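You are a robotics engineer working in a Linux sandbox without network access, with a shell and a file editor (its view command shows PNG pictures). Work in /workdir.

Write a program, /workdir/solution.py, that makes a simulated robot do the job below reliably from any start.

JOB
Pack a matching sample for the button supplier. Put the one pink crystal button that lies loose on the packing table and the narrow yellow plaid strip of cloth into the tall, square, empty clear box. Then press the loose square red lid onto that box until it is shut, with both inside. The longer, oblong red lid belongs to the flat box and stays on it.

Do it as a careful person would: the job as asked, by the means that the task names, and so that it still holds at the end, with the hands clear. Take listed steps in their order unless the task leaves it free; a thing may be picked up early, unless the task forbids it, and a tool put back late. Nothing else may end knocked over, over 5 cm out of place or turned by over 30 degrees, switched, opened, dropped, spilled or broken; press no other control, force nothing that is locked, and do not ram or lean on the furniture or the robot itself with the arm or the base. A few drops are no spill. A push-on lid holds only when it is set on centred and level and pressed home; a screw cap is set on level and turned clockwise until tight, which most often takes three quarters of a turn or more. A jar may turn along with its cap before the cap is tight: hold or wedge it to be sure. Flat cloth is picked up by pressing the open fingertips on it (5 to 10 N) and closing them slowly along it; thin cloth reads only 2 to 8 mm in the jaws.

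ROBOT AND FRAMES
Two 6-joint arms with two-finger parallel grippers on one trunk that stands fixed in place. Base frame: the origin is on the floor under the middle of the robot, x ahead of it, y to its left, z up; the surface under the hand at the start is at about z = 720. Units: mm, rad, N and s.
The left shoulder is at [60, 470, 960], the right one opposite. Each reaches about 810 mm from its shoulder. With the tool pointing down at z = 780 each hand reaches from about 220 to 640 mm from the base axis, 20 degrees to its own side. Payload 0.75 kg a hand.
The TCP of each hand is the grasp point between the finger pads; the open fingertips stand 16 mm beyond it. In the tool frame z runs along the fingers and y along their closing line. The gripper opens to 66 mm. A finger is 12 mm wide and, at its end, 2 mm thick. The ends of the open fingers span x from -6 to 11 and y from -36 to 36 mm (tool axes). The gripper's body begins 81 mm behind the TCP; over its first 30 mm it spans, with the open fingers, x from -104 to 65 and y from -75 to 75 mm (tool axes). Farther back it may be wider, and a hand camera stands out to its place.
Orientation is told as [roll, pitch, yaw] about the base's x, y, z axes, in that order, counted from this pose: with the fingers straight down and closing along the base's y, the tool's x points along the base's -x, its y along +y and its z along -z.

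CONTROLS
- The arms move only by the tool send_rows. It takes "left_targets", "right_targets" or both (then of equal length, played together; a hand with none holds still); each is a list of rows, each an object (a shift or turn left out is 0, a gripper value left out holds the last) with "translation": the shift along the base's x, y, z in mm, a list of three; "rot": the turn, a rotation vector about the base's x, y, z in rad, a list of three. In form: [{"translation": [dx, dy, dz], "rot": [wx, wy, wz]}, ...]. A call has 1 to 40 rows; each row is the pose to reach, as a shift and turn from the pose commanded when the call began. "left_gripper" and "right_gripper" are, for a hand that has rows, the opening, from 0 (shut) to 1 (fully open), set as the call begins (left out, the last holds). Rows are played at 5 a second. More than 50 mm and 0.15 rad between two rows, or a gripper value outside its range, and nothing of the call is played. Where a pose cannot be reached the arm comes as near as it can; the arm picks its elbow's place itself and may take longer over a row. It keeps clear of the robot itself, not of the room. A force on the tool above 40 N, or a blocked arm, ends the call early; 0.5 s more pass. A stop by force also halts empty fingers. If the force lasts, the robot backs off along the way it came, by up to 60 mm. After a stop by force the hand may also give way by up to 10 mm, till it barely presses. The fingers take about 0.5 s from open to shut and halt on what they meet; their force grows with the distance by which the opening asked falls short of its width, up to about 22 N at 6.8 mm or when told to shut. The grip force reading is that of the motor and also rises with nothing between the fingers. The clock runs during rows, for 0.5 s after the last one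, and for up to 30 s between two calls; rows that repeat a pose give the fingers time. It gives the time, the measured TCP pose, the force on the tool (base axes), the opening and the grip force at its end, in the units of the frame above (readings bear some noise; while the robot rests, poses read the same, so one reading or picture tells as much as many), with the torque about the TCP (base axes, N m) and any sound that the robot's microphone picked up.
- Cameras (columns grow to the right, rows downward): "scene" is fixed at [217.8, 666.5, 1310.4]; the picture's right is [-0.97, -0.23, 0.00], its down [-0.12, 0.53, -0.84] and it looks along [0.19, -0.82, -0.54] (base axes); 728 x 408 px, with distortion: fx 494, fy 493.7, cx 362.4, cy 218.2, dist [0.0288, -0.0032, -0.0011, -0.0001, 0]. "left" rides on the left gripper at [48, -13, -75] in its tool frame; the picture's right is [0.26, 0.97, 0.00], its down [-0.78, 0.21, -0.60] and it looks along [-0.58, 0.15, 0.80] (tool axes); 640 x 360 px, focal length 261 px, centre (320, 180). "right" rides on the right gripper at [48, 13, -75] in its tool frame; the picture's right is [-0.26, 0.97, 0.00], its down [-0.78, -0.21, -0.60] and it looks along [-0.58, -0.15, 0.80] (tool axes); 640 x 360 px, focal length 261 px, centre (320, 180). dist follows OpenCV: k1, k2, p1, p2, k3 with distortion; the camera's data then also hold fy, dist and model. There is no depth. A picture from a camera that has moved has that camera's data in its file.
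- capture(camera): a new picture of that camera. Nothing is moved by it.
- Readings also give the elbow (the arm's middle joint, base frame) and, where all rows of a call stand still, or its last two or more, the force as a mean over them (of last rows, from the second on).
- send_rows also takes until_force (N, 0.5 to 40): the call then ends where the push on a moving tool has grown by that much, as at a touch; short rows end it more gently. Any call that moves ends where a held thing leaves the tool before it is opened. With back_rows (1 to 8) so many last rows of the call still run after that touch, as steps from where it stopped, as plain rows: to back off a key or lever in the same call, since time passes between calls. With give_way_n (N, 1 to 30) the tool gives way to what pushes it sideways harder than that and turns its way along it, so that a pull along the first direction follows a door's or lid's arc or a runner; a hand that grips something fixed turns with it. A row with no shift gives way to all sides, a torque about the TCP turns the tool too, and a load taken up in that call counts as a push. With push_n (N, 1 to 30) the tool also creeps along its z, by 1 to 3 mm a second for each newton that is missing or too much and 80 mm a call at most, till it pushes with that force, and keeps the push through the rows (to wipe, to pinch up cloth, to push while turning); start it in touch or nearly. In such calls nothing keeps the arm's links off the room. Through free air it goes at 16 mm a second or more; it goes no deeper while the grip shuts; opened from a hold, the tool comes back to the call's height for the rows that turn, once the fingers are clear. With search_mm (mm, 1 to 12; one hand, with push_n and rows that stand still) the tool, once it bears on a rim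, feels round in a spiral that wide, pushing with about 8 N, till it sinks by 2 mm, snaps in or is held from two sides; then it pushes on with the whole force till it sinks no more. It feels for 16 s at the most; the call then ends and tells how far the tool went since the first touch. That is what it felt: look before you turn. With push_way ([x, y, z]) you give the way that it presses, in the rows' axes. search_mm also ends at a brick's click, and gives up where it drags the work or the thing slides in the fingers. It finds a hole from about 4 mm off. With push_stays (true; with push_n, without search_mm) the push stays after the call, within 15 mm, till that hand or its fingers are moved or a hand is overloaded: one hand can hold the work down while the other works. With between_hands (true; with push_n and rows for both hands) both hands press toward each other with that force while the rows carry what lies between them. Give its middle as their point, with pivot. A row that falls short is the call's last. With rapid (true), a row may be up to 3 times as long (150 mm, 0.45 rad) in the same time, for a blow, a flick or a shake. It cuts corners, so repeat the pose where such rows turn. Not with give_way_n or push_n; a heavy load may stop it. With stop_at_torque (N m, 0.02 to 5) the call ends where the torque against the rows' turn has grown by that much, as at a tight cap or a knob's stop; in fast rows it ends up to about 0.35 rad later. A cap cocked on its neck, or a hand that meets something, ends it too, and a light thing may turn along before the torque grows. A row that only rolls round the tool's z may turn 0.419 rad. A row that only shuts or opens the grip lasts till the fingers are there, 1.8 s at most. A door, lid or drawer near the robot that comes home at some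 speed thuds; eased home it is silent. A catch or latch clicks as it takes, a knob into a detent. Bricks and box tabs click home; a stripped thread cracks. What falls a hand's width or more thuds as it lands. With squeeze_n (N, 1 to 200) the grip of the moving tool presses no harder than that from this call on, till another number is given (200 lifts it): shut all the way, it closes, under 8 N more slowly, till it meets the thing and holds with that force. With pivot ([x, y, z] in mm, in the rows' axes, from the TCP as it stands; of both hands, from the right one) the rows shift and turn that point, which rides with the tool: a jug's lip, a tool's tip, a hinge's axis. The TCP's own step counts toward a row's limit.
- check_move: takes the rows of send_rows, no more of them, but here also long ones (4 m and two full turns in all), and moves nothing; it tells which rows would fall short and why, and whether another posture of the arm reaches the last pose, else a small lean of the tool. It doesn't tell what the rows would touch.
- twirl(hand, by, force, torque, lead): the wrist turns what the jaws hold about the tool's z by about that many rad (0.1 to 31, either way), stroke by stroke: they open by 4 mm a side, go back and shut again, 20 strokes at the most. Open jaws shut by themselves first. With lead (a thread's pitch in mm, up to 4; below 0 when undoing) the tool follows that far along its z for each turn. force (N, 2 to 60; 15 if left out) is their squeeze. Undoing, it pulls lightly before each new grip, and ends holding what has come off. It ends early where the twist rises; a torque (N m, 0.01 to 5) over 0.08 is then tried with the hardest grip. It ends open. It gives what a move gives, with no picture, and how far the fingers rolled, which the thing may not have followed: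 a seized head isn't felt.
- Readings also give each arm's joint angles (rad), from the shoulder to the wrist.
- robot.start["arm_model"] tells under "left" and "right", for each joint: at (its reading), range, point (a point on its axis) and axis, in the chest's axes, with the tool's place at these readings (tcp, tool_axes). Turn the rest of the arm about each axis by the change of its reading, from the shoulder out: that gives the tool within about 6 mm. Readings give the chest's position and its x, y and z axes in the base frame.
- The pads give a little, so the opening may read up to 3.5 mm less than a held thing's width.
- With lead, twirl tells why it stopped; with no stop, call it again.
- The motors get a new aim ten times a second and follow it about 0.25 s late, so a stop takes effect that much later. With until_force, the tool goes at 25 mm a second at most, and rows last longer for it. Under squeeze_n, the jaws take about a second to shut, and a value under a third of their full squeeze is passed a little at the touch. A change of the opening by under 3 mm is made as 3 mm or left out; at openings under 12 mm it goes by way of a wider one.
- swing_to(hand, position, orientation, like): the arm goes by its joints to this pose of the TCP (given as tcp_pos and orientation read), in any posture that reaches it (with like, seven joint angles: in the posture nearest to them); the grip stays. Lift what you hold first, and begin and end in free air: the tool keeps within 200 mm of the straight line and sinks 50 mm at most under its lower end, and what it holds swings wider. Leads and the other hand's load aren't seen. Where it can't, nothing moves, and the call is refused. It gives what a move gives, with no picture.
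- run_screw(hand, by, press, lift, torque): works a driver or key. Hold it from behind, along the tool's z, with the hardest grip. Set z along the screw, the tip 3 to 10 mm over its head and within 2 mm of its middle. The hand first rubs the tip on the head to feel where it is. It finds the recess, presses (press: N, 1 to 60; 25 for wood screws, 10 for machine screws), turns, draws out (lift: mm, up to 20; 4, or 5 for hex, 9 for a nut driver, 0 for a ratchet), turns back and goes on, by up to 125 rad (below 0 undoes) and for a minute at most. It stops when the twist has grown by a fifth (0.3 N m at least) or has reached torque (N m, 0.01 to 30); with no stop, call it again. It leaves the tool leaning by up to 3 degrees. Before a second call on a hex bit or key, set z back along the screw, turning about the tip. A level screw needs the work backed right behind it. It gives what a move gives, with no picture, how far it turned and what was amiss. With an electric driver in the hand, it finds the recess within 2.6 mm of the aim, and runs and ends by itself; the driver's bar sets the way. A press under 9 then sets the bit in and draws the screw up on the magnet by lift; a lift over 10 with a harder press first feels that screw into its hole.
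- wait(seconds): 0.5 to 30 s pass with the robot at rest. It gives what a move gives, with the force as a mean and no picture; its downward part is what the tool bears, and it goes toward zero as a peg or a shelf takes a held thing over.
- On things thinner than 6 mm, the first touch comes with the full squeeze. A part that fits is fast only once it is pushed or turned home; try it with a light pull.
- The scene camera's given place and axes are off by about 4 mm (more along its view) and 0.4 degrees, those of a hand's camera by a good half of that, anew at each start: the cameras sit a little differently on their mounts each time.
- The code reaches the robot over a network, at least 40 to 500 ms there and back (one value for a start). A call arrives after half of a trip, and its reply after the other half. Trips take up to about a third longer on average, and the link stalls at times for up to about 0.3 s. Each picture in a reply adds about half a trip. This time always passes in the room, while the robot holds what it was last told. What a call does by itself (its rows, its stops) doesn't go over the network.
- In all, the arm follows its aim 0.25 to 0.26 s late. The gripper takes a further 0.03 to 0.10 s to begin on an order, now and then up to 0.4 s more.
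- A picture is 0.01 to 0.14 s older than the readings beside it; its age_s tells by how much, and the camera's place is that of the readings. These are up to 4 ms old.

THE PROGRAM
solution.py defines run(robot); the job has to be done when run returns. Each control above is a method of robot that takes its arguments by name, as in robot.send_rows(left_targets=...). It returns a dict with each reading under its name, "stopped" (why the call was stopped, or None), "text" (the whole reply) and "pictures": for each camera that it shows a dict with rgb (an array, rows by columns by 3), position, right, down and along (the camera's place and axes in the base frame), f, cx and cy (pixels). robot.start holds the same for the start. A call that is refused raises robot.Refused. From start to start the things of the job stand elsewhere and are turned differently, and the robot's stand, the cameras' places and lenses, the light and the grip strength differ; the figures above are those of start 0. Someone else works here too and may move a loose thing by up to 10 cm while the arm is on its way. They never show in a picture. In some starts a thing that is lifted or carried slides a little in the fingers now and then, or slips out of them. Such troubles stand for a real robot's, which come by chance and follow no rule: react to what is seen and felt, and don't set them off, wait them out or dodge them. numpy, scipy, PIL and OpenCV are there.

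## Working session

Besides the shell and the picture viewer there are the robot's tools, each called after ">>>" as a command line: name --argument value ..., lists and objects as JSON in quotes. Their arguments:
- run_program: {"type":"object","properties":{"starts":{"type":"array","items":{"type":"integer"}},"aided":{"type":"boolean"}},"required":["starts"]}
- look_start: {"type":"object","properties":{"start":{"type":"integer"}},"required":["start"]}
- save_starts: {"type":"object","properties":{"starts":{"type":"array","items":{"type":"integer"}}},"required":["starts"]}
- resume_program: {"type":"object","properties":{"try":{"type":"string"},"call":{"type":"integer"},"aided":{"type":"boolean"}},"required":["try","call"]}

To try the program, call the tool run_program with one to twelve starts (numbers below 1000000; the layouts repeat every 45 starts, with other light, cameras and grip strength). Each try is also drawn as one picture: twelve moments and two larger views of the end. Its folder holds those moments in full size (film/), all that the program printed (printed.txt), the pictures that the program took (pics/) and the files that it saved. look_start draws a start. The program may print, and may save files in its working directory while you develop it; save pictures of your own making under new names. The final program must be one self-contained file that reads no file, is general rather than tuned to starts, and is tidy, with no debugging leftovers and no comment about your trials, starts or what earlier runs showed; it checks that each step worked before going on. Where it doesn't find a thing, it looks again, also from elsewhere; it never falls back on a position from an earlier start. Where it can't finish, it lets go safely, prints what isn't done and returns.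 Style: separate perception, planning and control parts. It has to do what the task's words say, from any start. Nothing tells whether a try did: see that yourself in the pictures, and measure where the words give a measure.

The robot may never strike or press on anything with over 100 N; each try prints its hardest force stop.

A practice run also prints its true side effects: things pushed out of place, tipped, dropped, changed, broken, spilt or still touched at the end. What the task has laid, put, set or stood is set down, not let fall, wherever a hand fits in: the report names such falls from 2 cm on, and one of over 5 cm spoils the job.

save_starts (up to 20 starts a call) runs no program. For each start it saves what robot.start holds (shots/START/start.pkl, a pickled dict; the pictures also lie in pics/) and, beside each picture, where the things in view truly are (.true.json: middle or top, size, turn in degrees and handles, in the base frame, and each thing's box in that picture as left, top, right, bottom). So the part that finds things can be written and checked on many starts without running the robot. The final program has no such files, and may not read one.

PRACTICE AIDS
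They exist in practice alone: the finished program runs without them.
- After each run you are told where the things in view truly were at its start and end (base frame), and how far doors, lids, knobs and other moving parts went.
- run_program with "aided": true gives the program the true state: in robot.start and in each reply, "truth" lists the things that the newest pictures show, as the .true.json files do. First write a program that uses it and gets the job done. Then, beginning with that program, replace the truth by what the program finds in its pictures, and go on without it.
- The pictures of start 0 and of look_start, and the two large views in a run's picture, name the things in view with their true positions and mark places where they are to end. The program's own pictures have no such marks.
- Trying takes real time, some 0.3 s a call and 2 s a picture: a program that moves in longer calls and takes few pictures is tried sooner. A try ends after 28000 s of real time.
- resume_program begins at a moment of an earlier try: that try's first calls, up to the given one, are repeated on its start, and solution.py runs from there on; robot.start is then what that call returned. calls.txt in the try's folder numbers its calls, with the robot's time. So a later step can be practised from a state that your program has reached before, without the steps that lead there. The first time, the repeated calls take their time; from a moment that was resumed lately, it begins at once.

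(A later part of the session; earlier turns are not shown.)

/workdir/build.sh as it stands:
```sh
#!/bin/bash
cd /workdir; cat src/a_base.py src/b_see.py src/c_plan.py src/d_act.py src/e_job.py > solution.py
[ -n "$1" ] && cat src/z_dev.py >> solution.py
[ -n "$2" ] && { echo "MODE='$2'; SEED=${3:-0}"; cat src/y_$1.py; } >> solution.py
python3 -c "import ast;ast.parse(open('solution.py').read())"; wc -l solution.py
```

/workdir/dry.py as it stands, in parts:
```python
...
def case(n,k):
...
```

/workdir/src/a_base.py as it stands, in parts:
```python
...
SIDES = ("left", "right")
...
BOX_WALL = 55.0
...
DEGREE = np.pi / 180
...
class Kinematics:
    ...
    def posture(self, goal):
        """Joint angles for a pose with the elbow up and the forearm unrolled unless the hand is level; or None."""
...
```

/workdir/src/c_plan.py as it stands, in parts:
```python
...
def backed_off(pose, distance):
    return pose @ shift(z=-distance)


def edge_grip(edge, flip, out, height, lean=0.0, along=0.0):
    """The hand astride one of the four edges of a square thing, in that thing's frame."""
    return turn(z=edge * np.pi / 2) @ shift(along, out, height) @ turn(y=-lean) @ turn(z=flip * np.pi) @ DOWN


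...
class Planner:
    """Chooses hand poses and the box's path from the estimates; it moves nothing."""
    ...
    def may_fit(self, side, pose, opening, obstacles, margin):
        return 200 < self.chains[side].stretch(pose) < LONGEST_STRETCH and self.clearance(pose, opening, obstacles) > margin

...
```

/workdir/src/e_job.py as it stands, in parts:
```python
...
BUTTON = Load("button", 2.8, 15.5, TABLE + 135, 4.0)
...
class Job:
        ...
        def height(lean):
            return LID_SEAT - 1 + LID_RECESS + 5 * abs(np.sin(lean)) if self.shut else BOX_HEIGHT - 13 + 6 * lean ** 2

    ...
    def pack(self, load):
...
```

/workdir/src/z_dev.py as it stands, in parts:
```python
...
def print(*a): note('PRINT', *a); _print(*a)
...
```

```bash
cd /workdir && cat src/d_act.py; cat src/z_dev.py
```

```text
# ======================================================================================
# Control
# ======================================================================================

class Mishap(Trouble):
    """Something went wrong that another try may put right."""


class OutOfReach(Mishap):
    """A move was not begun because the arm cannot make it."""


class Link:
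    """The line to the robot: keeps the newest readings and what has been heard."""

    def __init__(self, robot):
        self.robot, self.reading, self.heard = robot, robot.start, ""
        self.white = {camera: table_white(data["rgb"]) for camera, data in robot.start["pictures"].items()}

    def dazzled(self, camera):
        """Whether a camera burns the table out, so that it can hardly make out clear things."""
        return self.white[camera].min() > 250

    def joints(self):
        return {side: np.array(self.reading[side + "_joint angles"])[Kinematics.JOINTS] for side in SIDES}

    def send(self, side, rows, opening):
        """Plays rows; returns why they did not all run, or None."""
        order = {side + "_targets": rows}
        if opening is not None:
            order[side + "_gripper"] = min(opening / 66, 1.0)
        try:
            self.reading = self.robot.send_rows(**order)
        except self.robot.Refused as refusal:
            raise Mishap(f"a move was refused: {refusal}")
        self.heard += str(self.reading.get("heard") or "")
        return self.reading["stopped"] or ("out of reach" if "out of reach" in self.reading["text"] else None)

    def picture(self, camera):
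        data = self.robot.capture(camera=camera)["pictures"][camera]
        return Picture(camera, data, self.joints(), self.white[camera])


class Arm:
    """Moves one hand to true poses, leading each joint by its sag and by its friction."""

    def __init__(self, side, link, chain, world):
        self.side, self.link, self.chain, self.world = side, link, chain, world
        self.command = self.aim = self._joints()
        self.direction = np.zeros(6)
        self.sag = -self._lead(self.command)

    def _lead(self, joints):
        """What a command must add for friction and for the arm's weight, which both grow with the reach."""
        reach = self.chain.range_to(transform(self.chain.hand(joints), self.chain.WRIST)) / 1000
        friction = np.array([0.15, 0.1 + 2.2 * reach, 0.35, 0.15, 0.25, 0.2])
        return (self.direction * friction - [0, 3.3 * reach, 0, 0, 0, 0]) * DEGREE

    def _joints(self):
        return self.link.joints()[self.side]

    def pose(self):
        return self.chain.hand(self._joints() + self.world.offsets(self.side))

    def aimed_pose(self):
        """Where the hand would be if it touched nothing."""
        return self.chain.hand(self.aim + self.world.offsets(self.side))

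    def opening(self):
        return self.link.reading[self.side + "_opening"]

    def upward_force(self):
        return self.link.reading[self.side + "_force"][2]

    def _leg(self, start, goal, pace):
        """True joint angles along a straight line of the fingertips."""
        end = self.chain.posture(goal)
        if end is None:
            end = self.chain.solve(goal, start)
        if end is None or self.chain.stretch(goal) > 597 or np.abs(self.chain.within_range(end) - end).max() > 0.35:
            raise OutOfReach(f"the {self.side} hand cannot reach where it should go")
        first, swing = self.chain.hand(start), np.abs(end - start).max()
        count = int(max(np.linalg.norm(goal[:3, 3] - first[:3, 3]) / pace, swing / min(0.13, pace / 130))) + 1
        for share in np.arange(1, count + 1) / count:
            between, pose = start + share * (end - start), blend(first, goal, share)
            if abs(end - start)[3:].max() > 1.2:
                pose = placed_at(self.chain.hand(between), pose[:3, 3])
            joints = self.chain.solve(pose, between) if self.chain.stretch(pose) < 597 else None
            yield self.chain.within_range(between if joints is None else joints)

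    def _play(self, commands, opening):
        poses = [self.chain.hand(self.command) @ invert(FINGERTIP)]
        reached = []
        for command in commands + commands[-1:]:
            last, pose = poses[-1], self.chain.hand(command) @ invert(FINGERTIP)
            step = step_between(last, pose)
            count = int(max(np.linalg.norm(step[:3]) / 48, np.linalg.norm(step[3:]) / 0.145)) + 1
            poses += [blend(last, pose, (k + 1) / count) for k in range(count)]
            reached += [command] * count
        for first in range(0, len(reached), 40):
            steps = [step_between(poses[first], pose) for pose in poses[first + 1:first + 41]]
            rows = [{"translation": step[:3].tolist(), "rot": step[3:].tolist()} for step in steps]
            stop = self.link.send(self.side, rows, opening)
            if stop:
                self.aim, self.direction = self._joints(), np.zeros(6)
                self.command = self.aim + self.sag + self._lead(self.aim)
                raise Mishap(f"the {self.side} hand was stopped: {stop}")
        self.command = commands[-1]

    def move(self, *goals, pace=35, opening=None, touching=False):
        """Goes through the poses at pace mm a row; returns the last one's miss, in base axes."""
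        offsets = self.world.offsets(self.side)
        path = [(self.aim if touching else self._joints()) + offsets]
        for goal in goals:
            path += self._leg(path[-1], goal, pace)
        commands, anchor = [], path[0]
        for joints in path[1:]:
            moved = np.abs(joints - anchor) > 0.06 * DEGREE
            self.direction = np.where(moved, np.sign(joints - anchor), self.direction)
            anchor = np.where(moved, joints, anchor)
            commands.append(joints - offsets + self.sag + self._lead(joints))
        self._play(commands, opening)
        self.aim = path[-1] - offsets
        if not touching:
            self.aim = self._joints()
            self.sag = self.command - self.aim - self._lead(path[-1])
        return self.pose()[:3, 3] - goals[-1][:3, 3]

    def grip(self, opening):
        self._play([self.command], opening)
        return self.opening()

    def pinch(self):
        """Shuts the fingers on an edge in two steps, so that they do not strike it; returns the opening."""
        self.grip(17)
        return self.grip(0)

    def approach(self, goal, stops, pace=12):
        """Comes in along the fingers, halting at these distances to learn the joints' lag."""
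        for back in stops:
            miss = self.move(backed_off(goal, back), pace=min(pace, max(4, back / 2)))
            if miss[2] > 8:
                raise Mishap(f"the {self.side} hand met something on its way down")

    def touch_down(self, goal, force, deepest=15, normal=(0, 0, 1)):
        """Lowers the fingertips step by step until they press on a surface near a pose; False if they never do."""
        free, push = np.clip(self.upward_force(), 3, 8), 0.0
        for height in np.arange(6, -deepest - 12, -2):
            command, lighter = self.command, min(push, force)
            lag = self.move(shift(*np.multiply(height, normal)) @ goal, pace=4, touching=True) @ normal
            push = self.upward_force() - free
            if push > force and lag > 1.2 or push > force + 8:
                if push > force + 3:
                    self._play([command + (self.command - command) * (force + 1 - lighter) / (push - lighter)], None)
                return True
            if height + lag < -deepest:
                break
        return False

    def withdraw(self, distance=45, pace=8):
        """Draws the hand back along its fingers, or straight up where that is out of reach."""
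        pose = self.pose()
        goal = backed_off(pose, distance)
        self.move(goal if self.chain.stretch(goal) < 595 else shift(z=distance) @ pose, pace=pace)




# ---- development logging (not part of the final program)
import pickle, time, traceback, zlib
np.set_printoptions(suppress=True, precision=1, linewidth=200)
LOG = []; TRUTH = {}; EV = []
def note(*a):
    EV.append(' '.join(str(x) for x in a))
class Spy:
    def __init__(s, robot): s.r = robot; s.start = dict(robot.start); p = s.start.get('pictures') or {}; s.start['pictures'] = {c: p[c] if c in p else robot.capture(camera=c)['pictures'][c] for c in ('scene', 'left', 'right')}; s.Refused = robot.Refused; LOG.append(('start', None, s.slim(s.start))); s.truth(robot.start)
    def slim(s, rep):
        rep = dict(rep); rep['pictures'] = {k: {**v, 'rgb': None} for k, v in rep.get('pictures', {}).items()}; rep['truth'] = [x for x in rep.get('truth', []) if 'lilac' not in x['name'] and x['centre'][1] < 400]; return rep
    def truth(s, rep):
        for x in rep.get('truth', []):
            n = {'tall lidded box': 'box', 'plaid strip': 'strip', 'crystal button': 'button'}.get(x['name'], x['name'])
            if n == 'lid' and x['size'][0] > 150: n = 'oblong lid'
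            if n == 'button' and x['centre'][1] > 370 and x['centre'][0] > 440 or n == 'lid' and x['centre'][1] > 350: continue
            TRUTH[n] = x
    def send_rows(s, **k):
        rep = s.r.send_rows(**k); LOG.append(('send', k, s.slim(rep)))
        if rep.get('heard') or rep['stopped']: note('   !!', rep.get('heard'), rep['stopped'])
        return rep
    def capture(s, **k):
        rep = s.r.capture(**k); LOG.append(('cap', k, s.slim(rep))); s.truth(rep); return rep
def wrap_method(cls, name, after):
    f = getattr(cls, name)
    def g(self, *a, **k):
        r = f(self, *a, **k); after(self, r, *a, **k); return r
    setattr(cls, name, g)
def before_method(cls, name):
    f = getattr(cls, name)
    def g(self, *a, **k):
        note(f'== {name} #{len(LOG)-1} t={self.link.reading["time_s"]}', *[getattr(x, 'name', x) for x in a if isinstance(x, (str, Load, dict))]); return f(self, *a, **k)
    setattr(cls, name, g)
FITS = []
def _match(w, fit, picture, name): FITS.append(f'{name[:3]}:' + ('-' if fit is None else f'{fit.support:.2f}/{fit.coverage:.2f}/{fit.surprise:.0f}'))
def _observe(j, r, camera, **k):
    o = []
    for n in sorted(r[1]):
        p = j.world._locate(n, r[0].joints, j.world.state)[0]; t = TRUTH.get(n)
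        if n != 'oblong lid': o.append(f"{n}{p[:3,3]} y{yaw_of(p)/DEGREE:.0f} t{tilt_of(p)/DEGREE:.1f}" + (f" T{t['centre']} y{t['yaw']} t{t['tilt']}" if t else ''))
    note(f'  see #{len(LOG)-1}', camera, *FITS[-6:][:3], *o); FITS.clear()
def _move(a, miss, *goals, **k): k.get('touching') and k.get('pace') == 4 and abs(miss[2]) < 1.2 or note(f'  mv #{len(LOG)-1}', a.side[0], goals[-1][:3, 3], 'miss', miss, 'op', a.opening(), 'F', a.link.reading[a.side + '_force'], 'str', round(a.chain.stretch(goals[-1])), 'touch' if k.get('touching') else '')
def _sight(j, r, name, picture): note('  sight', name, picture.camera, r, TRUTH.get(name, {}).get('centre', ''))
wrap_method(World, 'match', _match); wrap_method(Job, 'observe', _observe); wrap_method(Arm, 'move', _move); wrap_method(Job, 'sight', _sight)
wrap_method(Arm, 'grip', lambda a, r, o: note('  grip', a.side[0], o, '->', r))
wrap_method(World, 'find', lambda w, r, p, n: (note('  find', n, p.camera, r, *FITS[-6:], w.pose(n)[:3, 3] if r else ''), FITS.clear()))
for _n in 'survey calibrate slide_box position_box restore_box pick deposit pack pick_lid turn_lid_over confirm_lid set_lid_on press_lid close_box set_down recover'.split(): before_method(Job, _n)
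_run = run; _print = print
def print(*a): note('PRINT', *a); _print(*a)
def run(robot):
    t0 = time.process_time()
    try: _run(Spy(robot))
    except Exception: note(traceback.format_exc()); _print(traceback.format_exc()[-600:])
    finally:
        note('cpu', time.process_time() - t0)
        open('events.txt', 'w').write('\n'.join(EV) + '\n')
        if type(robot).__name__ != 'Fake': pickle.dump(LOG, open('log.pkl', 'wb'))
```

```bash
cd /workdir && head -n 380 src/e_job.py
```

```text
# ======================================================================================
# The job
# ======================================================================================

Load = namedtuple("Load", "name least most carry_height rest_height")
BUTTON = Load("button", 2.8, 15.5, TABLE + 135, 4.0)
STRIP = Load("strip", 0.6, 9.0, TABLE + 175, 15.0)
LID = Load("lid", 8.0, 14.0, TABLE + 135, LID_ON_TABS)
UPTURNED_LID = Load("lid", 1.2, 8.0, TABLE + 135, LID_ON_BACK)
NO_POINTS = np.empty((0, 3))
TRIES = 5
PACKING_RANGE = 560.0
LID_RANGE = 565.0


def other_side(side):
    return SIDES[1 - SIDES.index(side)]


class Job:
    def __init__(self, robot):
        self.link = Link(robot)
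        self.chains = {side: Kinematics(robot.start, side) for side in SIDES}
        self.world = World(robot.start, self.chains, self.link.joints())
        self.planner = Planner(self.chains, self.world)
        self.arms = {side: Arm(side, self.link, self.chains[side], self.world) for side in SIDES}
        self.parked, self.calibrated = set(), set()
        self.loose = {"button": None, "strip": None}
        self.packed, self.shut, self.cocked = set(), False, False
        self.held, self.let_go_at, self.failed_pinch = None, {}, np.zeros(3)
        self.box_home, self.troubles = None, []

    # ---- moving about

    def travel(self, side, goal, height=TRAVEL_HEIGHT, **options):
        """Rises above everything, crosses over and comes down to a pose."""
        arm, waypoints = self.arms[side], []
        here = arm.pose()
        self.parked.discard(side)
        if flat_distance(here, goal) > 25 or np.linalg.norm(step_between(here, goal)[3:]) > 0.3:
            for pose in (here, goal):
                if pose[2, 3] < height - 8:
                    above = backed_off(pose, min((height - pose[2, 3]) / -pose[2, 2], 60) * (pose[0, 3] < 270))
                    waypoints.append(self.planner.eased(side, placed_at(above, [*above[:2, 3], height])))
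        if waypoints and goal[2, 3] < height - 20:
            arm.move(*waypoints, **options)
            waypoints = []
        return arm.move(*waypoints, goal, **options)

    def park(self, side):
        if self.holding(side):
            height = self.held[1].carry_height
            self.travel(side, self.planner.waiting(side, height), height, pace=18)
        elif side not in self.parked:
            self.travel(side, self.planner.parking(side), pace=45, opening=66)
            self.parked.add(side)

    def park_both(self):
        for side in SIDES:
            self.park(side)

    def holding(self, side):
        return self.held is not None and self.held[0] == side

    def make_way(self, side):
        """Parks the other arm."""
        self.park(other_side(side))

    # ---- looking

    def observe(self, camera, unobstructed=False):
        """Takes a picture and refines everything that shows in it; returns it and the names seen."""
        picture = self.link.picture(camera)
        if unobstructed:
            picture.take_dark_as_background()
        self.world.begin(picture)
        seen = {name for name in SHAPES if self.world.track(picture, name)}
        if seen:
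            seen |= {name for name in set(SHAPES) - seen if self.world.track(picture, name)}
        return picture, seen

    def look_at(self, side, target, distance=300, roll=0.0, sway=0.0):
        side = other_side(side) if self.holding(side) else side
        pose = self.planner.viewpoint(side, target, distance, roll, sway)
        if pose is None:
            return None, set()
        self.make_way(side)
        try:
            self.travel(side, pose, opening=66)
        except OutOfReach:
            return None, set()
        return self.observe(side)

    def eye_for_box(self, side):
        """This hand, unless only the other one's camera can make out the open box."""
        swap = self.link.dazzled(side) and not self.link.dazzled(other_side(side)) and not self.shut
        return other_side(side) if swap and self.held is None else side

    def overview(self):
        self.park_both()
        picture = self.link.picture("scene")
        self.world.begin(picture)
        return picture

    def search(self, side, guess, from_overview):
        """Hand pictures in which to seek a thing: at a guess, where the overview suggests, then all over."""
        def views():
            if guess is not None:
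                yield side, guess, 300, 0.0
                yield side, guess, 380, 0.7
                yield other_side(side), guess, 340, 0.0
            for point in from_overview(self.overview())[:2]:
                yield self.planner.nearer_side(point) if side not in self.calibrated else side, point, 340, 0.0
            for x, y in product((450, 300, 580), (60, -120, 240)):
                point = np.array([x, y, TABLE + 30.0])
                yield self.planner.nearer_side(point), point, 400, 0.0

        for hand, point, distance, roll in views():
            picture, seen = self.look_at(hand, point, distance, roll)
            if picture is not None:
                yield picture, seen

    def middle_of(self, name):
        return transform(self.world.pose(name), SHAPES[name].hull.mean(axis=0) * (0.75 if name == "box" else 1))

    def locate(self, name, side):
        """Measures the lid or the box with a hand's camera, searching if it is not where expected."""
        def suggestions(picture):
            if name == "lid":
                return find_red(picture, self.world.camera(picture))
            return [pose[:3, 3] + [0, 0, 45] for pose in self.world.candidates(picture, name)]

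        guess = self.middle_of(name) if self.world.knows(name) else self.let_go_at.get(name)
        for picture, seen in self.search(side, guess, suggestions):
            if name in seen:
                return
            saved = self.world.snapshot()
            if self.world.find(picture, name) and (name != "lid" or self.confirm_lid(picture.camera)):
                return
            self.world.restore(saved)
            self.world.lid_may_lean |= name == "lid" and bool(self.calibrated)
        raise Trouble(f"the {name} was not found")

    def confirm_lid(self, side):
        """Whether a newly found lid also shows from two other sides."""
        sightings = 0
        for distance, roll, sway in ((290, -0.7, 0.35), (290, 0.7, -0.35), (340, 0.0, 0.0)):
            if sightings < 2:
                self.world.settle_lid()
                sightings += "lid" in self.look_at(side, self.middle_of("lid"), distance, roll, sway)[1]
        return sightings == 2

    def calibrate(self, side, name):
        """Views a thing from several sides, which shows how far this arm's readings are off."""
        self.locate(name, side)
        for roll, sway, distance in ((-1.3, 0, 270), (0, 0.35, 260), (1.3, 0, 270), (0.3, -0.35, 330)):
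            self.look_at(side, self.middle_of(name), distance, roll, sway)
        self.calibrated.add(side)

    def box_pose(self):
        """The box as last measured; once it is shut, its lid shows that best."""
        box = self.world.pose("box")
        if self.shut:
            lid = self.world.pose("lid")
            return upright(*lid[:2, 3], TABLE, yaw_of(box) + wrap(yaw_of(lid) - yaw_of(box), np.pi / 2))
        return upright(*box[:2, 3], TABLE, yaw_of(box))

    def box_mark(self):
        """The shape by which the box is measured."""
        return "lid" if self.shut else "box"

    def expect_box(self, box):
        """After a touch the box, with its lid if shut, is known only roughly."""
        self.world.put("box", box, 5, 0.3, 0.1, 3)
        if self.shut:
            self.world.put("lid", box @ shift(z=LID_SEAT - 1), 5, 1, 0.5, 3)

    def locate_box(self, side=None):
        side = self.eye_for_box(side or self.planner.nearer_side(self.middle_of("box")))
        self.locate(self.box_mark(), side)
        return self.box_pose()

    def watch_box(self, side):
        """Sets a hand where its camera sees the box, and measures the box from there."""
        for _ in range(2):
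            pose = self.planner.lookout(side, self.box_pose())
            if pose is None:
                break
            self.travel(side, pose, opening=66)
            if self.sees_box(side):
                return self.box_pose()
            self.locate_box(side)
        raise Mishap("the box cannot be watched")

    def sees_box(self, side):
        return self.shows_box(*self.observe(side))

    def shows_box(self, picture, seen):
        """False if the box should show in a picture and does not."""
        return "box" in seen or self.world.find(picture, "box") or self.link.dazzled(picture.camera)

    def sight(self, name, picture):
        """Looks for the button or the strip in a picture; returns its middle, or None."""
        camera = self.world.camera(picture)
        if name == "button":
            found = find_button(picture, camera, self.loose[name] if self.is_in_box(name) else None)
        else:
            found = find_strip(picture, camera)
        if found is None:
            return None
        self.loose[name] = found
        return self.place_of(name)

    def place_of(self, name):
        found = self.loose[name]
        return found.middle if isinstance(found, Strip) else found

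    def seek(self, name):
        def suggestions(picture):
            middle = self.sight(name, picture)
            return [] if middle is None else [middle]

        guess = self.place_of(name)
        side = "left" if guess is None else self.planner.nearer_side(guess)
        for picture, _ in self.search(side, guess, suggestions):
            if self.sight(name, picture) is not None:
                return
        raise Trouble(f"the {name} was not found")

    def points_of(self, name):
        found = self.loose[name]
        return NO_POINTS if found is None else found.points[::4] if name == "strip" else found[None]

    def loose_points(self, but=None):
        """Points on what is still to be packed."""
        return np.vstack([NO_POINTS, *(self.points_of(name) for name in set(self.loose) - self.packed - {but})])

    def is_in_box(self, name):
        points = self.points_of(name)
        if not len(points) or not self.world.knows("box"):
            return False
        return np.mean(outline_distance(box_prism(self.box_pose()), points) < -5) > 0.95

    def survey(self):
        picture = self.overview()
        if self.box_home is None and self.world.find(picture, "box"):
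            self.box_home = self.box_pose()
        for name in self.loose:
            self.sight(name, picture)
        self.calibrate("right", "lid")
        self.calibrate("left", "lid")
        self.calibrate(self.eye_for_box("left"), "box")
        self.locate_box("right")
        if self.box_home is None or flat_distance(self.box_home, self.box_pose()) < 20:
            self.box_home = self.box_pose()
        for name in self.loose:
            self.seek(name)

    def hover(self, side, grasp, name):
        """Brings the open hand above a grasp on the lid or the box, and makes sure that this has not moved."""
        before = self.world.pose(name)
        self.travel(side, backed_off(grasp, 45), opening=33)
        picture, seen = self.observe(side)
        if name not in seen and not self.world.glimpsed(picture, name):
            self.locate(name, self.eye_for_box(side) if name == "box" else side)
            if flat_distance(before, self.world.pose(name)) > 6:
                raise Mishap(f"the {name} is no longer where it was")
            self.make_way(side)
            self.travel(side, backed_off(grasp, 45), opening=33)

    # ---- sliding the box

    def around_box(self):
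        return self.planner.obstacles("oblong lid") if self.shut else self.planner.obstacles("oblong lid", "lid")

    def slide_box(self, route):
        """Slides the box by its wall or its lid's rim as far along a route as one grip can; False if none can."""
        def height(lean):
            return LID_SEAT - 1 + LID_RECESS + 5 * abs(np.sin(lean)) if self.shut else BOX_HEIGHT - 13 + 6 * lean ** 2

        side, grip, route = self.planner.slide_grip(route, height, 33, self.around_box())
        if side is None:
            return False
        arm, box = self.arms[side], self.locate_box(side)
        if flat_distance(box, route[0]) > 10 or abs(wrap(yaw_of(box) - yaw_of(route[0]))) > 0.15:
            raise Mishap("the box is no longer where it was")
        self.make_way(side)
        self.hover(side, box @ grip, self.box_mark())
        box = self.box_pose()
        self.expect_box(box)
        arm.approach(box @ grip, (28, 9) if self.shut else (28, 9, 0))
        if self.shut:
            arm.touch_down(box @ grip, 3)
        least, most = (LID.least, LID.most) if self.shut else (2, 10)
        if not least < arm.pinch() < most:
            raise Mishap("the fingers missed the box's edge")
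        try:
            arm.move(*(shift(z=2) @ pose @ grip for pose in route[1:]), pace=13, touching=True)
            arm.move(shift(z=TABLE + grip[2, 3] - 1 - arm.pose()[2, 3]) @ arm.aimed_pose(), pace=4, touching=True)
        finally:
            slid = arm.pose() @ invert(grip)
            self.expect_box(upright(*slid[:2, 3], TABLE, yaw_of(slid)))
        arm.grip(28)
        arm.withdraw()
        self.locate_box(side)
        return True

    def position_box(self, side, limit, needed):
        """Slides the box, if need be, into a shoulder's range and clear of some points; False if it cannot."""
        def margin(spots):
            gaps = outline_distance(box_prism(turn(z=yaw_of(box))), needed - spots[:, None]).min(axis=1, initial=99)
            return np.min([gaps - 4, limit - self.chains[side].range_to(spots), spots[:, 0] - 265], axis=0)

        def cost(spots):
            total = np.linalg.norm(spots - box[:3, 3] * [1, 1, 0], axis=1) + 5 * np.maximum(305 - spots[:, 0], 0)
            for hand, handy in (("left", PACKING_RANGE), ("right", LID_RANGE)):
                total += 4 * np.maximum(self.chains[hand].range_to(spots) - handy + 12, 0)
            return np.where(margin(spots) > 10, total, np.inf)

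        for _ in range(TRIES):
            box = self.box_pose()
            if margin(box[None, :3, 3])[0] > 0:
                return True
            route = self.planner.box_route(box, self.box_home, cost, self.around_box(), self.loose_points())
            if route is None or not self.slide_box(route):
                break
        return False

    def restore_box(self):
        """Slides the box back to where it stood at first."""
        def cost(spots):
            return 10 * np.linalg.norm(spots[:, :2] - home[:2, 3], axis=1)

        home = self.box_home
        if home is None:
            return
        self.locate_box()
        for tolerance in (22, 30, 38, 42, 45):
            box = self.box_pose()
            twist = wrap(yaw_of(home) - yaw_of(box))
            if flat_distance(box, home) < tolerance and abs(twist) < 18 * DEGREE:
                return
            route = self.planner.box_route(box, home, cost, self.around_box(), NO_POINTS)
            if route is not None:
                self.slide_box([pose @ turn(z=twist * k / (len(route) - 1)) for k, pose in enumerate(route)])
        raise Trouble("the box is not back in its place")

    # ---- packing

    def check_hold(self):
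        side, load = self.held
        if not load.least < self.arms[side].opening() < load.most:
            raise Mishap(f"the {load.name} is not in the fingers")

    def plan_pick(self, name):
        if name == "button":
            strip = None if "strip" in self.packed else self.loose["strip"]
            return self.planner.button_grasp(self.loose["button"], strip, 32)
        return self.planner.strip_grasp(self.loose["strip"], 30)

    def check_grasp(self, side, load, grasp):
        """Looks from just above a grasp; returns the grasp, corrected if need be."""
        picture, _ = self.observe(side)
        camera = self.world.camera(picture)
        if load is BUTTON:
            expected = self.loose["button"]
            button = find_button(picture, camera, expected)
            if button is None or np.linalg.norm(button - expected) > 12:
                raise Mishap("the button is no longer where it was")
            return shift(*(button - expected)) @ grasp
        line = transform(invert(camera) @ grasp, [[(0, y, 0) for y in np.linspace(-10, 10, 9)]])
        if sample(picture.is_plain, picture.project(line)).mean() > 0.3:
            raise Mishap("the strip is no longer where it was")
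        return grasp

    def pick(self, load, box_range):
        """Picks the button or the strip up; False if the box cannot first be brought into range and out of the way."""
        name = load.name
        side, grasp = self.plan_pick(name)
        if side is None:
```

```bash
cd /workdir && tail -n +381 src/e_job.py
```

```text
            raise Trouble(f"the {name} is out of reach")
        if not self.position_box(side, box_range, room_needed(grasp, 32)):
            return False
        arm = self.arms[side]
        self.make_way(side)
        self.travel(side, backed_off(grasp, 45), opening=32 if load is BUTTON else 30)
        grasp = self.check_grasp(side, load, grasp)
        arm.approach(grasp, (24, 10))
        if not arm.touch_down(grasp, 7):
            raise Mishap("the fingers did not meet the table")
        for opening in (20, 10, 0) if load is BUTTON else (22, 14, 0):
            arm.grip(opening)
        self.held = side, load
        self.check_hold()
        arm.withdraw(35)
        self.check_hold()
        return True

    def free_box(self):
        """Lays aside the loose thing that is most in the way of the hemmed-in box."""
        loads = [load for load in (BUTTON, STRIP) if load.name not in self.packed]
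        for load in sorted(loads, key=lambda load: self.planner.off_the_way(self.points_of(load.name))):
            self.seek(load.name)
            if self.pick(load, np.inf):
                return self.set_down()
        raise Trouble("the box could not be brought into reach")

    def deposit(self):
        """Carries the held thing over the box, lowers it to the floor and lets go."""
        side, load = self.held
        arm, watcher = self.arms[side], other_side(side)
        box = self.watch_box(watcher)
        for _ in range(TRIES):
            inside = self.planner.release_pose(side, box, arm.pose(), 14 if load is BUTTON else 21)
            if inside is None:
                self.set_down()
                raise Mishap("the box is out of this hand's reach")
            above = self.planner.eased(side, placed_at(inside, [*inside[:2, 3], load.carry_height]))
            self.travel(side, above, load.carry_height, pace=22)
            self.check_hold()
            if not self.sees_box(watcher):
                raise Mishap("the box is no longer where it was")
            if flat_distance(box, self.box_pose()) < 4:
                break
            box = self.box_pose()
        else:
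            raise Mishap("the box does not stand still")
        self.expect_box(box)
        arm.move(self.planner.eased(side, placed_at(inside, [*inside[:2, 3], TABLE + BOX_HEIGHT + 8])), pace=12)
        arm.approach(inside, (50, 14, 0))
        arm.grip(26 if load is BUTTON else 34)
        self.held, self.loose[load.name] = None, box[:3, 3] if load is BUTTON else Strip(box[:3, 3], NO_POINTS, None)
        arm.move(backed_off(inside, 75), self.planner.eased(side, placed_at(inside, [*inside[:2, 3], TRAVEL_HEIGHT])), pace=12)
        self.watch_box(watcher)

    def pack(self, load):
        if self.held is None:
            self.seek(load.name)
            if not self.is_in_box(load.name) and not self.pick(load, PACKING_RANGE):
                self.free_box()
                raise Mishap("the box was hemmed in")
        if self.held is not None:
            self.deposit()
            self.seek(load.name)
        if not self.is_in_box(load.name):
            raise Mishap(f"the {load.name} does not lie in the box")
        self.packed.add(load.name)

    # ---- the lid

    def lid_side(self):
        middle = self.middle_of("lid") if self.world.knows("lid") else self.let_go_at.get("lid", np.zeros(3))
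        return self.planner.nearer_side(middle - [0, 150, 0])

    def pick_lid(self):
        """Pinches the lid's edge; how thick that is tells which side of the lid is up."""
        box = self.box_pose()
        if flat_distance(self.world.pose("lid"), box) > 100:
            self.position_box(self.lid_side(), LID_RANGE, NO_POINTS)
        if flat_distance(self.box_pose(), box) > 5:
            self.locate("lid", self.lid_side())
        side, grip = self.planner.lid_grip(self.world.pose("lid"), self.box_pose(), 33, self.failed_pinch)
        if side is None:
            self.position_box(self.lid_side(), LID_RANGE + 50, transform(self.world.pose("lid"), rounded_ring(125, 125, 90, 0)))
            raise Mishap("the lid cannot be grasped where it lies")
        arm = self.arms[side]
        self.watch_box(other_side(side))
        self.hover(side, self.world.pose("lid") @ grip, "lid")
        lid = self.world.pose("lid")
        arm.approach(lid @ grip, (25, 9))
        arm.touch_down(lid @ grip, 3, 2, lid[:3, 2])
        self.held = side, LID if arm.pinch() > LID.least else UPTURNED_LID
        self.failed_pinch = arm.pose()[:3, 1] * (arm.opening() < UPTURNED_LID.least)
        if self.held[1] is UPTURNED_LID:
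            grip = placed_at(grip, [*grip[:2, 3] * LID_SKIRT / LID_RIM, grip[2, 3] - 6])
        self.world.put("lid", invert(grip), 3, 3, 3, 2, holder=side)
        self.world.loosen("oblong lid")
        self.check_hold()
        arm.move(shift(*lid[:3, 2] * 20) @ arm.pose(), pace=4)
        lowest = transform(arm.pose() @ self.world.pose("lid"), SHAPES["lid"].hull)[:, 2].min()
        arm.move(self.planner.eased(side, shift(z=max(TABLE + BOX_HEIGHT + 20 - lowest, 0)) @ arm.pose()), pace=10)
        self.check_hold()

    def turn_lid_over(self):
        """Holds the upturned lid out to the other hand, which takes it by its rim."""
        giver = self.held[0]
        taker = other_side(giver)
        if tilt_of(self.world.pose("lid") @ DOWN) > 12 * DEGREE:
            self.set_down()
            raise Mishap("the upturned lid needs a square grip")
        self.make_way(giver)
        offering = self.planner.offering(giver)
        self.travel(giver, offering, offering[2, 3], pace=16)
        self.check_hold()
        upturned = self.world.pose("lid")
        lid = upturned @ turn(x=np.pi)
        grip = self.planner.taking_grip(lid)
        self.world.put("lid", lid, 6, 5, 5, 5, holder=giver)
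        try:
            lid, seen = self.arms[giver].pose() @ lid, set()
            for distance in (330, 260):
                self.travel(taker, self.planner.aimed(taker, lid[:3, 3], distance, lid @ grip), pace=25, opening=66)
                seen |= self.observe(taker, unobstructed=True)[1]
                lid = self.arms[giver].pose() @ self.world.pose("lid")
            if "lid" not in seen:
                raise Mishap("the lid cannot be seen in the fingers")
        finally:
            self.world.put("lid", self.world.pose("lid") @ turn(x=np.pi), 3, 3, 3, 3, holder=giver)
        self.arms[taker].move(backed_off(lid @ grip, 50), pace=20, opening=30)
        self.arms[taker].approach(lid @ grip, (25, 9, 4))
        self.arms[taker].move(backed_off(lid @ grip, -3), pace=4, touching=True)
        if not LID.least < self.arms[taker].pinch() < LID.most:
            raise Mishap("the other hand missed the lid's rim")
        self.held = taker, LID
        self.world.put("lid", invert(grip), 3, 3, 3, 3, holder=taker)
        self.arms[giver].grip(26)
        self.arms[giver].withdraw(90, pace=12)
        self.park(giver)
        self.travel(taker, hand_pose([330, 0.4 * self.chains[taker].shoulder[1], offering[2, 3]], 0.0), pace=16)
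        self.check_hold()

    def measure_held_lid(self, side):
        """Measures the lid in the fingers, where it may have slid, and the box beneath it."""
        self.world.put("lid", self.world.pose("lid"), 4, 3, 4, 4, holder=side)
        self.observe(side)
        picture, seen = self.observe(other_side(side))
        if "lid" not in seen:
            self.world.put("lid", self.world.pose("lid"), 10, 8, 10, 10, holder=side)
            if not self.world.track(picture, "lid"):
                raise Mishap("the lid cannot be seen in the fingers")
        if not self.shows_box(picture, seen):
            raise Mishap("the box is no longer where it was")
        return self.box_pose()

    def set_lid_on(self):
        side = self.held[0]
        arm = self.arms[side]
        box = self.watch_box(other_side(side))
        for attempt in range(TRIES):
            path = self.planner.lid_path(side, box, self.world.pose("lid"), arm.pose())
            if path is None:
                self.set_down()
                raise Mishap("the box is out of reach for the lid")
            if attempt and np.abs(step_between(arm.pose(), path[0]) / np.repeat([8, 0.08], 3)).max() < 1:
                break
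            self.travel(side, path[0], LID.carry_height, pace=16)
            self.check_hold()
            box = self.measure_held_lid(side)
        else:
            raise Mishap("the lid does not come to rest over the box")
        arm.move(shift(z=10) @ path[1], pace=5)
        arm.move(path[1], pace=4)
        self.check_hold()
        self.expect_box(box)
        arm.move(*path[2:], pace=3, touching=True)
        self.check_hold()
        lid = arm.pose() @ self.world.pose("lid")
        arm.grip(22)
        self.held = None
        self.expect_box(upright(*lid[:2, 3], TABLE, yaw_of(box)))
        self.world.put("lid", upright(*lid[:2, 3], TABLE + LID_SEAT, yaw_of(lid)), 6, 4, 4, 4)
        arm.withdraw(45, pace=6)
        self.observe(other_side(side))

    def lid_is_on(self):
        lid, box = self.world.pose("lid"), self.world.pose("box")
        level = tilt_of(lid) < 8 * DEGREE and abs(lid[2, 3] - TABLE - LID_SEAT) < 7
        centred = flat_distance(lid, box) < 6 and abs(wrap(yaw_of(lid) - yaw_of(box), np.pi / 2)) < 6 * DEGREE
        return level and (centred or "snap" in self.link.heard)

    def press_lid(self):
        """Presses on the lid's middle, harder step by step, until it snaps home."""
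        middle = self.world.pose("lid")[:3, 3]
        side = self.lid_side()
        arm = self.arms[side]
        self.make_way(side)
        top = hand_pose([*middle[:2], TABLE + LID_SEAT + LID_RECESS], self.chains[side].bearing(middle))
        top = shift(z=-45) @ self.planner.eased(side, shift(z=45) @ top)
        self.travel(side, shift(z=40) @ top, opening=0)
        arm.move(shift(z=10) @ top, pace=8)
        self.expect_box(self.box_pose())
        self.world.put("lid", self.world.pose("lid"), 5, 2, 1.5, 3)
        for depth in (10, 17, 24):
            arm.move(shift(z=-depth) @ top, pace=4, touching=True)
            if "snap" in self.link.heard:
                break
        arm.move(shift(z=40) @ top, pace=8)

    def close_box(self):
        if self.held is None:
            self.locate("lid", self.lid_side())
        if self.held is None and (self.cocked or not self.lid_is_on()):
            self.pick_lid()
        if self.held is not None and self.held[1] is UPTURNED_LID:
            self.turn_lid_over()
        if self.held is not None:
            self.link.heard, self.cocked = "", False
            self.set_lid_on()
            self.locate("lid", self.lid_side())
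        if not self.lid_is_on():
            raise Mishap("the lid does not sit on the box")
        self.press_lid()
        self.cocked = "snap" not in self.link.heard
        if self.cocked:
            raise Mishap("the lid did not snap home")
        self.shut = True

    # ---- when a step fails

    def set_down(self):
        """Puts what is held on a bare spot of the table."""
        side, load = self.held
        arm = self.arms[side]
        resting = (self.world.pose("lid") if load.name == "lid" else DOWN) @ shift(z=-load.rest_height)
        self.make_way(side)
        pose = self.planner.free_spot(side, arm.pose(), resting, self.loose_points(but=load.name))
        if pose is None:
            raise Trouble(f"there is no room to put the {load.name} down")
        self.travel(side, backed_off(pose, 45), load.carry_height, pace=18)
        arm.approach(pose, (15, 0))
        self.release()

    def release(self):
        """Opens a hand whose load is down or gone, and notes roughly where that load is."""
        side, load = self.held
        arm, self.held = self.arms[side], None
        if load.name == "lid":
            self.let_go_at["lid"] = np.array([*(arm.pose() @ self.world.pose("lid"))[:2, 3], TABLE + 50])
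            self.world.forget("lid")
            self.world.lid_may_lean = True
            self.world.loosen("oblong lid")
            self.expect_box(self.box_pose())
        else:
            below = np.array([*arm.pose()[:2, 3], TABLE])
            self.loose[load.name] = below if load is BUTTON else Strip(below, NO_POINTS, None)
        arm.grip(26)

    def recover(self):
        """Frees hands that hold nothing of use and raises both above the things."""
        if self.held is not None and not self.held[1].least < self.arms[self.held[0]].opening() < self.held[1].most:
            self.release()
        for side, arm in self.arms.items():
            if arm.pose()[2, 3] < TRAVEL_HEIGHT - 10 or arm.pose()[2, 2] > -0.4:
                if not self.holding(side):
                    arm.grip(max(arm.opening(), 24))
                arm.withdraw(40)
                pose = arm.pose()
                arm.move(self.planner.eased(side, placed_at(pose, [*pose[:2, 3], max(pose[2, 3], TRAVEL_HEIGHT)])), pace=15)

    def let_go(self):
        """Leaves both hands empty and above the things."""
        self.recover()
        if self.held is not None:
            self.set_down()
            self.recover()

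    def persist(self, step):
        """Tries a step until it works; a grip from which the way is out of reach is given up for a new one."""
        mishap = None
        for _ in range(2 * TRIES):
            try:
                if mishap is not None:
                    print(f"Trying again: {mishap}.")
                    self.let_go() if isinstance(mishap, OutOfReach) else self.recover()
                return step()
            except (Mishap, ValueError, cv2.error) as error:
                mishap = error
        raise Trouble(mishap)

    def carry_out(self, *steps):
        """Does the steps in order, up to the first one that cannot be finished."""
        try:
            for step in steps:
                self.persist(step)
        except Trouble as trouble:
            self.troubles.append(str(trouble))

    def report(self):
        undone = [f"the {name} is not in the box" for name in self.loose if name not in self.packed]
        undone += ["the lid is not shut"] * (not self.shut) + self.troubles
        return f"Not done: {'; '.join(undone)}." if undone else "Done: the box is packed and shut."


def run(robot):
    job = Job(robot)
    job.carry_out(job.survey, partial(job.pack, BUTTON), partial(job.pack, STRIP), job.close_box)
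    job.carry_out(job.let_go, job.restore_box)
    job.carry_out(job.let_go, job.park_both)
    print(job.report())
```

```bash
cd /workdir && cat dryall.sh && ./build.sh dev && time ./dryall.sh 3 2>&1 | tail -n 15 | cut -c1-220
```

```text
#!/bin/bash
export OMP_NUM_THREADS=1 OPENBLAS_NUM_THREADS=1
(timeout 550 python3 dry.py 0 23 ${1:-9} > /tmp/d0.txt 2>&1 & timeout 550 python3 dry.py 23 45 ${1:-9} > /tmp/d1.txt 2>&1; wait)
cat /tmp/d0.txt /tmp/d1.txt > /tmp/d.txt; grep "^good" /tmp/d.txt; grep -v "| ok" /tmp/d.txt | grep -v "^good" | cut -c1-230 | head -${2:-14}; echo "ok with notes: $(grep -c '| ok' /tmp/d.txt)"
2041 solution.py
good 65 of 66
good 63 of 63
8.1 box box [629.  72.] y-56 btn [374. 159.] strip [420. 246.] obl [ 440. -120.] | e strip is not in the box; the lid is not shut; the box was hemmed in. | slides 1 sets 10 ['the box was hemmed in.'] []
ok with notes: 5
real	2m46.:00s
user	5m19.250s
sys	0m4.195s
```

```bash
cd /workdir && cat dry.py | head -n 120 | cut -c1-260
```

```text
# kinematic dry run of the job: python3 dry.py first last moves [v]
import sys,pickle,json,glob,time,traceback
exec(''.join(open(f'/workdir/src/{n}.py').read() for n in 'a_base b_see c_plan d_act e_job'.split()))
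np.set_printoptions(suppress=True,precision=0,linewidth=200)
V='v' in sys.argv
def layout(n):
    T={}
    for f in sorted(glob.glob(f'/workdir/shots/{n}/pics/*.true.json')):
        for t in json.load(open(f))['things']:
            k=t['name']
            if k=='lid' and t['size'][0]>150: k='oblong lid'
            if t['centre'][1]<345 or k=='plaid strip': T[k]=t
    return T
try: STRIP0=pickle.load(open('/workdir/strip0.pkl','rb'))
except Exception: STRIP0=None
def strip_at(c):
    m,p,d=STRIP0; off=np.array([c[0],c[1],0.])-[476,247,0]; return Strip(m+off,p+off,d)
class FakeLink:
    def __init__(s,start): s.heard=''; s.j={k:np.array(start[k+'_joint angles'])[Kinematics.JOINTS] for k in SIDES}; s.reading={k+'_opening':66. for k in SIDES}
    def joints(s): return dict(s.j)
    def dazzled(s,c): return False
class DryArm(Arm):
    width=0
    def _lead(s,j): return np.zeros(6)
    def _play(s,commands,opening):
        s.command=commands[-1]; s.link.j[s.side]=commands[-1]; s.job.rows+=len(commands)
        if opening is not None: s.link.reading[s.side+'_opening']=max(opening,s.width)
        fr=[f.name for f in traceback.extract_stack(limit=7)]
        if 'travel' in fr:
            for c in commands:
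                cl=s.job.planner.clearance(s.chain.hand(c),s.opening(),s.job.planner.obstacles())
                if cl<2: s.job.notes.add(f'clear {cl:.0f} in {fr[fr.index("travel")-1]}')
    def grip(s,opening):
        fr=[f.name for f in traceback.extract_stack(limit=6)]
        s.width=0 if opening>20 else (11 if s.job.shut else 6) if 'slide_box' in fr else s.job.width if 'pick' in fr else 11
        return super().grip(opening)
    def touch_down(s,goal,*a): s.move(goal); return True
class Dry(Job):
    def __init__(s,start,box,button,strip,lid,oblong):
        s.link=FakeLink(start); s.chains={k:Kinematics(start,k) for k in SIDES}; s.world=World(start,s.chains,s.link.joints()); s.planner=Planner(s.chains,s.world)
        s.arms={k:DryArm(k,s.link,s.chains[k],s.world) for k in SIDES}
        for a in s.arms.values(): a.job=s
        s.parked,s.calibrated=set(),set(SIDES); s.loose={'button':button,'strip':strip}; s.packed,s.shut,s.cocked=set(),False,False; s.held,s.let_go_at,s.failed_pinch=None,{},np.zeros(3)
        s.box_home,s.troubles=box,[]; s.rows=0; s.width=0; s.notes=set(); s.slides=0; s.sets=0
        for n,p in (('box',box),('lid',lid),('oblong lid',oblong)): s.world.put(n,p,1,1,1,1)
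    def observe(s,c,**k): return None,set(SHAPES)
    def shows_box(s,*a): return True
    def locate(s,name,side):
        if not s.world.knows(name): s.world.put(name,s.lid_down,1,1,1,1)
        for _ in s.search(side,s.middle_of(name),lambda p:[]): break
    def overview(s): s.park_both()
    def seek(s,name): pass
    def is_in_box(s,name): return np.hypot(*(s.place_of(name)[:2]-s.box_pose()[:2,3]))<30
    def check_grasp(s,side,load,grasp): s.width=12 if load is BUTTON else 2; s.grasp=grasp; s.strip=s.loose['strip']; return grasp
    def measure_held_lid(s,side): return s.box_pose()
    def press_lid(s): super().press_lid(); s.link.heard='snap'
    def slide_box(s,route):
        r=super().slide_box(route); s.slides+=r
        if V: print('  slide',route[0][:2,3],route[-1][:2,3],'->',s.box_pose()[:2,3],r)
        return r
    def release(s):
        side,load=s.held; hand=s.arms[side].pose(); s.sets+=1
        if load.name=='lid': s.lid_down=hand@s.world.pose('lid')
        super().release()
        if load is STRIP:
            off=(hand[:3,3]-s.grasp[:3,3])*[1,1,0]; s.loose['strip']=Strip(s.strip.middle+off,s.strip.points+off,s.strip.depth)
        if V: print('  set down',load.name,hand[:3,3])
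_print=print
def case(n,k):
    T=layout(n); start=pickle.load(open(f'/workdir/shots/{n}/start.pkl','rb')); rng=np.random.default_rng(100*n+k)
    if 'crystal button' not in T or 'tall lidded box' not in T: return None
    o=T.get('oblong lid'); oc=np.array(o['centre'] if o else np.array(T['lid']['centre'])+[43,10,0])
    oblong=upright(oc[0],oc[1],779.5); lid=shift(oc[0]-43,oc[1]-10,791)@turn(y=-7*DEGREE)
    b=T['tall lidded box']; home=box=upright(*b['centre'][:2],TABLE,b['yaw']*DEGREE); button=np.array([*T['crystal button']['centre'][:2],722.6]); sc=np.array([oc[0]-14,oc[1]+367]); strip=strip_at(sc); what='-'
    for _ in range(500*(k>0)):
        a=rng.uniform(0,2*np.pi); d=rng.uniform(50,100)*np.array([np.cos(a),np.sin(a),0]); what=['box','box','button','strip'][k%4]
        B=shift(*d)@home if what=='box' else home; U=button+d*(what=='button'); S=strip_at(sc+d[:2]*(what=='strip'))
        rim=transform(B,rounded_ring(60,60,26,0)); P=[Prism(oblong,86,50,29,0),Prism(upright(*lid[:3,3]),63,63,28,0),Prism(shift(oc[0]+150,oc[1]-160),85,85,10,0),Prism(shift(oc[0]+144,oc[1]+357),50,42,10,0)]
        pts=np.vstack([U,S.points])
        if min(outline_distance(p,np.vstack([rim,pts])).min() for p in P)>8 and outline_distance(box_prism(B),pts).min()>12 and np.linalg.norm(S.points-U,axis=1).min()>15 and min(rim[:,0].min(),pts[:,0].min())>195 and B[0,3]<640:
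            box,button,strip=B,U,S; break
    J=Dry(start,box,button,strip,lid,oblong); J.box_home=home; return J,f'{n}.{k} {what} box {box[:2,3]} y{yaw_of(box)/DEGREE:.0f} btn {button[:2]} strip {strip.middle[:2]} obl {oc[:2]}'
if __name__=='__main__':
  cases=[tuple(map(int,a.split('.'))) for a in sys.argv[1:] if '.' in a] or [(n,k) for n in range(int(sys.argv[1]),int(sys.argv[2])) for k in range(int(sys.argv[3]))]
  good=tot=0
  for n,k in cases:
    c=case(n,k)
    if c is None: continue
    J,desc=c; msgs=[]; print=lambda *a:(V and _print(*a),msgs.append(a[0][14:]) if str(a[0]).startswith('Trying') else 0); t=time.time()
    try:
        J.carry_out(partial(J.pack,BUTTON),partial(J.pack,STRIP),J.close_box); J.carry_out(J.let_go,J.restore_box); J.carry_out(J.let_go,J.park_both); rep=J.report()
    except Exception: rep=traceback.format_exc()[-500:]
    ok=rep.startswith('Done'); good+=ok; tot+=1
    if not ok or msgs or J.notes or J.slides>4 or V: _print(desc,'|','ok' if ok else rep[-70:],'| slides',J.slides,'sets',J.sets,sorted(set(msgs)),sorted(J.notes)[:2],flush=True)
  _print('good',good,'of',tot)
```

```bash
cd /workdir && timeout 300 python3 dry.py 8.1 v 2>&1 | cut -c1-170 | grep -v "  mv" | head -n 70
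```

```text
  slide [629.  72.] [320. -10.] -> [629.  72.] False
  set down button [325. 220. 724.]
Trying again: the box was hemmed in.
  slide [629.  72.] [330.  10.] -> [629.  72.] False
  set down strip [430. 260. 735.]
Trying again: the box was hemmed in.
  slide [629.  72.] [330.  10.] -> [629.  72.] False
  set down strip [430. 260. 735.]
Trying again: the box was hemmed in.
  slide [629.  72.] [330.  10.] -> [629.  72.] False
  set down strip [430. 260. 735.]
Trying again: the box was hemmed in.
  slide [629.  72.] [330.  10.] -> [629.  72.] False
  set down strip [430. 260. 735.]
Trying again: the box was hemmed in.
  slide [629.  72.] [330.  10.] -> [629.  72.] False
  set down strip [430. 260. 735.]
Trying again: the box was hemmed in.
  slide [629.  72.] [330.  10.] -> [629.  72.] False
  set down strip [430. 260. 735.]
Trying again: the box was hemmed in.
  slide [629.  72.] [330.  10.] -> [629.  72.] False
  set down strip [430. 260. 735.]
Trying again: the box was hemmed in.
  slide [629.  72.] [330.  10.] -> [629.  72.] False
  set down strip [430. 260. 735.]
Trying again: the box was hemmed in.
  slide [629.  72.] [330.  10.] -> [629.  72.] False
  set down strip [430. 260. 735.]
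  slide [629.  72.] [570.  40.] -> [570.  40.] True
8.1 box box [629.  72.] y-56 btn [374. 159.] strip [420. 246.] obl [ 440. -120.] | e strip is not in the box; the lid is not shut; the box was hemmed in. | slides 1 sets 
good 0 of 1
```

```bash
cd /workdir && cat > t60.py <<'E'
import sys
sys.argv=['x']
exec(open('dry.py').read().split("if __name__")[0])
J,d=case(8,1)
P=J.planner
f=Planner.slide_grip
def g(self,route,height,opening,obstacles):
    print(len(route),route[0][:2,3],route[-1][:2,3])
    styles = [(lean * DEGREE, 0) for lean in (0, 18, -18, 28, -28, 36, -36)]
    styles += [(sign * 45 * DEGREE, -sign * along) for sign, along in product((1, -1), (0, 15))]
    for side, edge, flip, (lean, along) in product(SIDES, range(4), range(2), styles):
        grip = edge_grip(edge, flip, BOX_WALL, height(lean), lean, along)
        count=0
        while count < len(route) and self.may_fit(side, route[count] @ grip, opening, obstacles, 8): count+=1
        if count>1:
            ps=[self.chains[side].posture(backed_off(route[k]@grip,b)) for k in range(0,count,3) for b in (0,)]
            print(side,edge,flip,round(lean/DEGREE),along,count,[None if p is None else round(p[5],1) for p in ps], self.chains[side].posture(backed_off(route[0]@grip,45)) is not None)
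    raise SystemExit
Planner.slide_grip=g
J.pack(BUTTON)
E
python3 t60.py 2>&1 | cut -c1-200 | head -20
```

```text
30 [629.  72.] [320. -10.]
left 0 0 45 -15 30 [np.float64(-1.0), np.float64(-1.1), np.float64(-1.2), np.float64(-1.3), np.float64(-1.5), None, None, None, None, None] True
left 0 1 45 -15 30 [np.float64(2.1), np.float64(2.0), np.float64(1.9), np.float64(1.7), None, None, None, None, None, None] True
left 2 0 -28 0 30 [np.float64(2.7), np.float64(2.7), np.float64(2.8), np.float64(2.8), np.float64(2.9), None, None, None, np.float64(-2.8), np.float64(-2.7)] True
left 2 0 -36 0 27 [np.float64(2.5), np.float64(2.5), np.float64(2.6), np.float64(2.6), np.float64(2.7), None, None, None, None] True
left 2 0 -45 0 25 [np.float64(2.2), np.float64(2.1), None, None, None, None, None, None, None] True
left 2 0 -45 15 24 [np.float64(2.0), np.float64(1.9), None, None, None, None, None, None] True
left 2 1 -36 0 30 [np.float64(-0.6), np.float64(-0.6), np.float64(-0.5), np.float64(-0.5), np.float64(-0.4), np.float64(-0.2), None, None, None, None] True
left 2 1 -45 0 30 [np.float64(-0.9), np.float64(-1.0), None, None, None, None, None, None, None, None] True
left 2 1 -45 15 29 [np.float64(-1.0), np.float64(-1.1), None, None, None, None, None, None, None, None] True
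```

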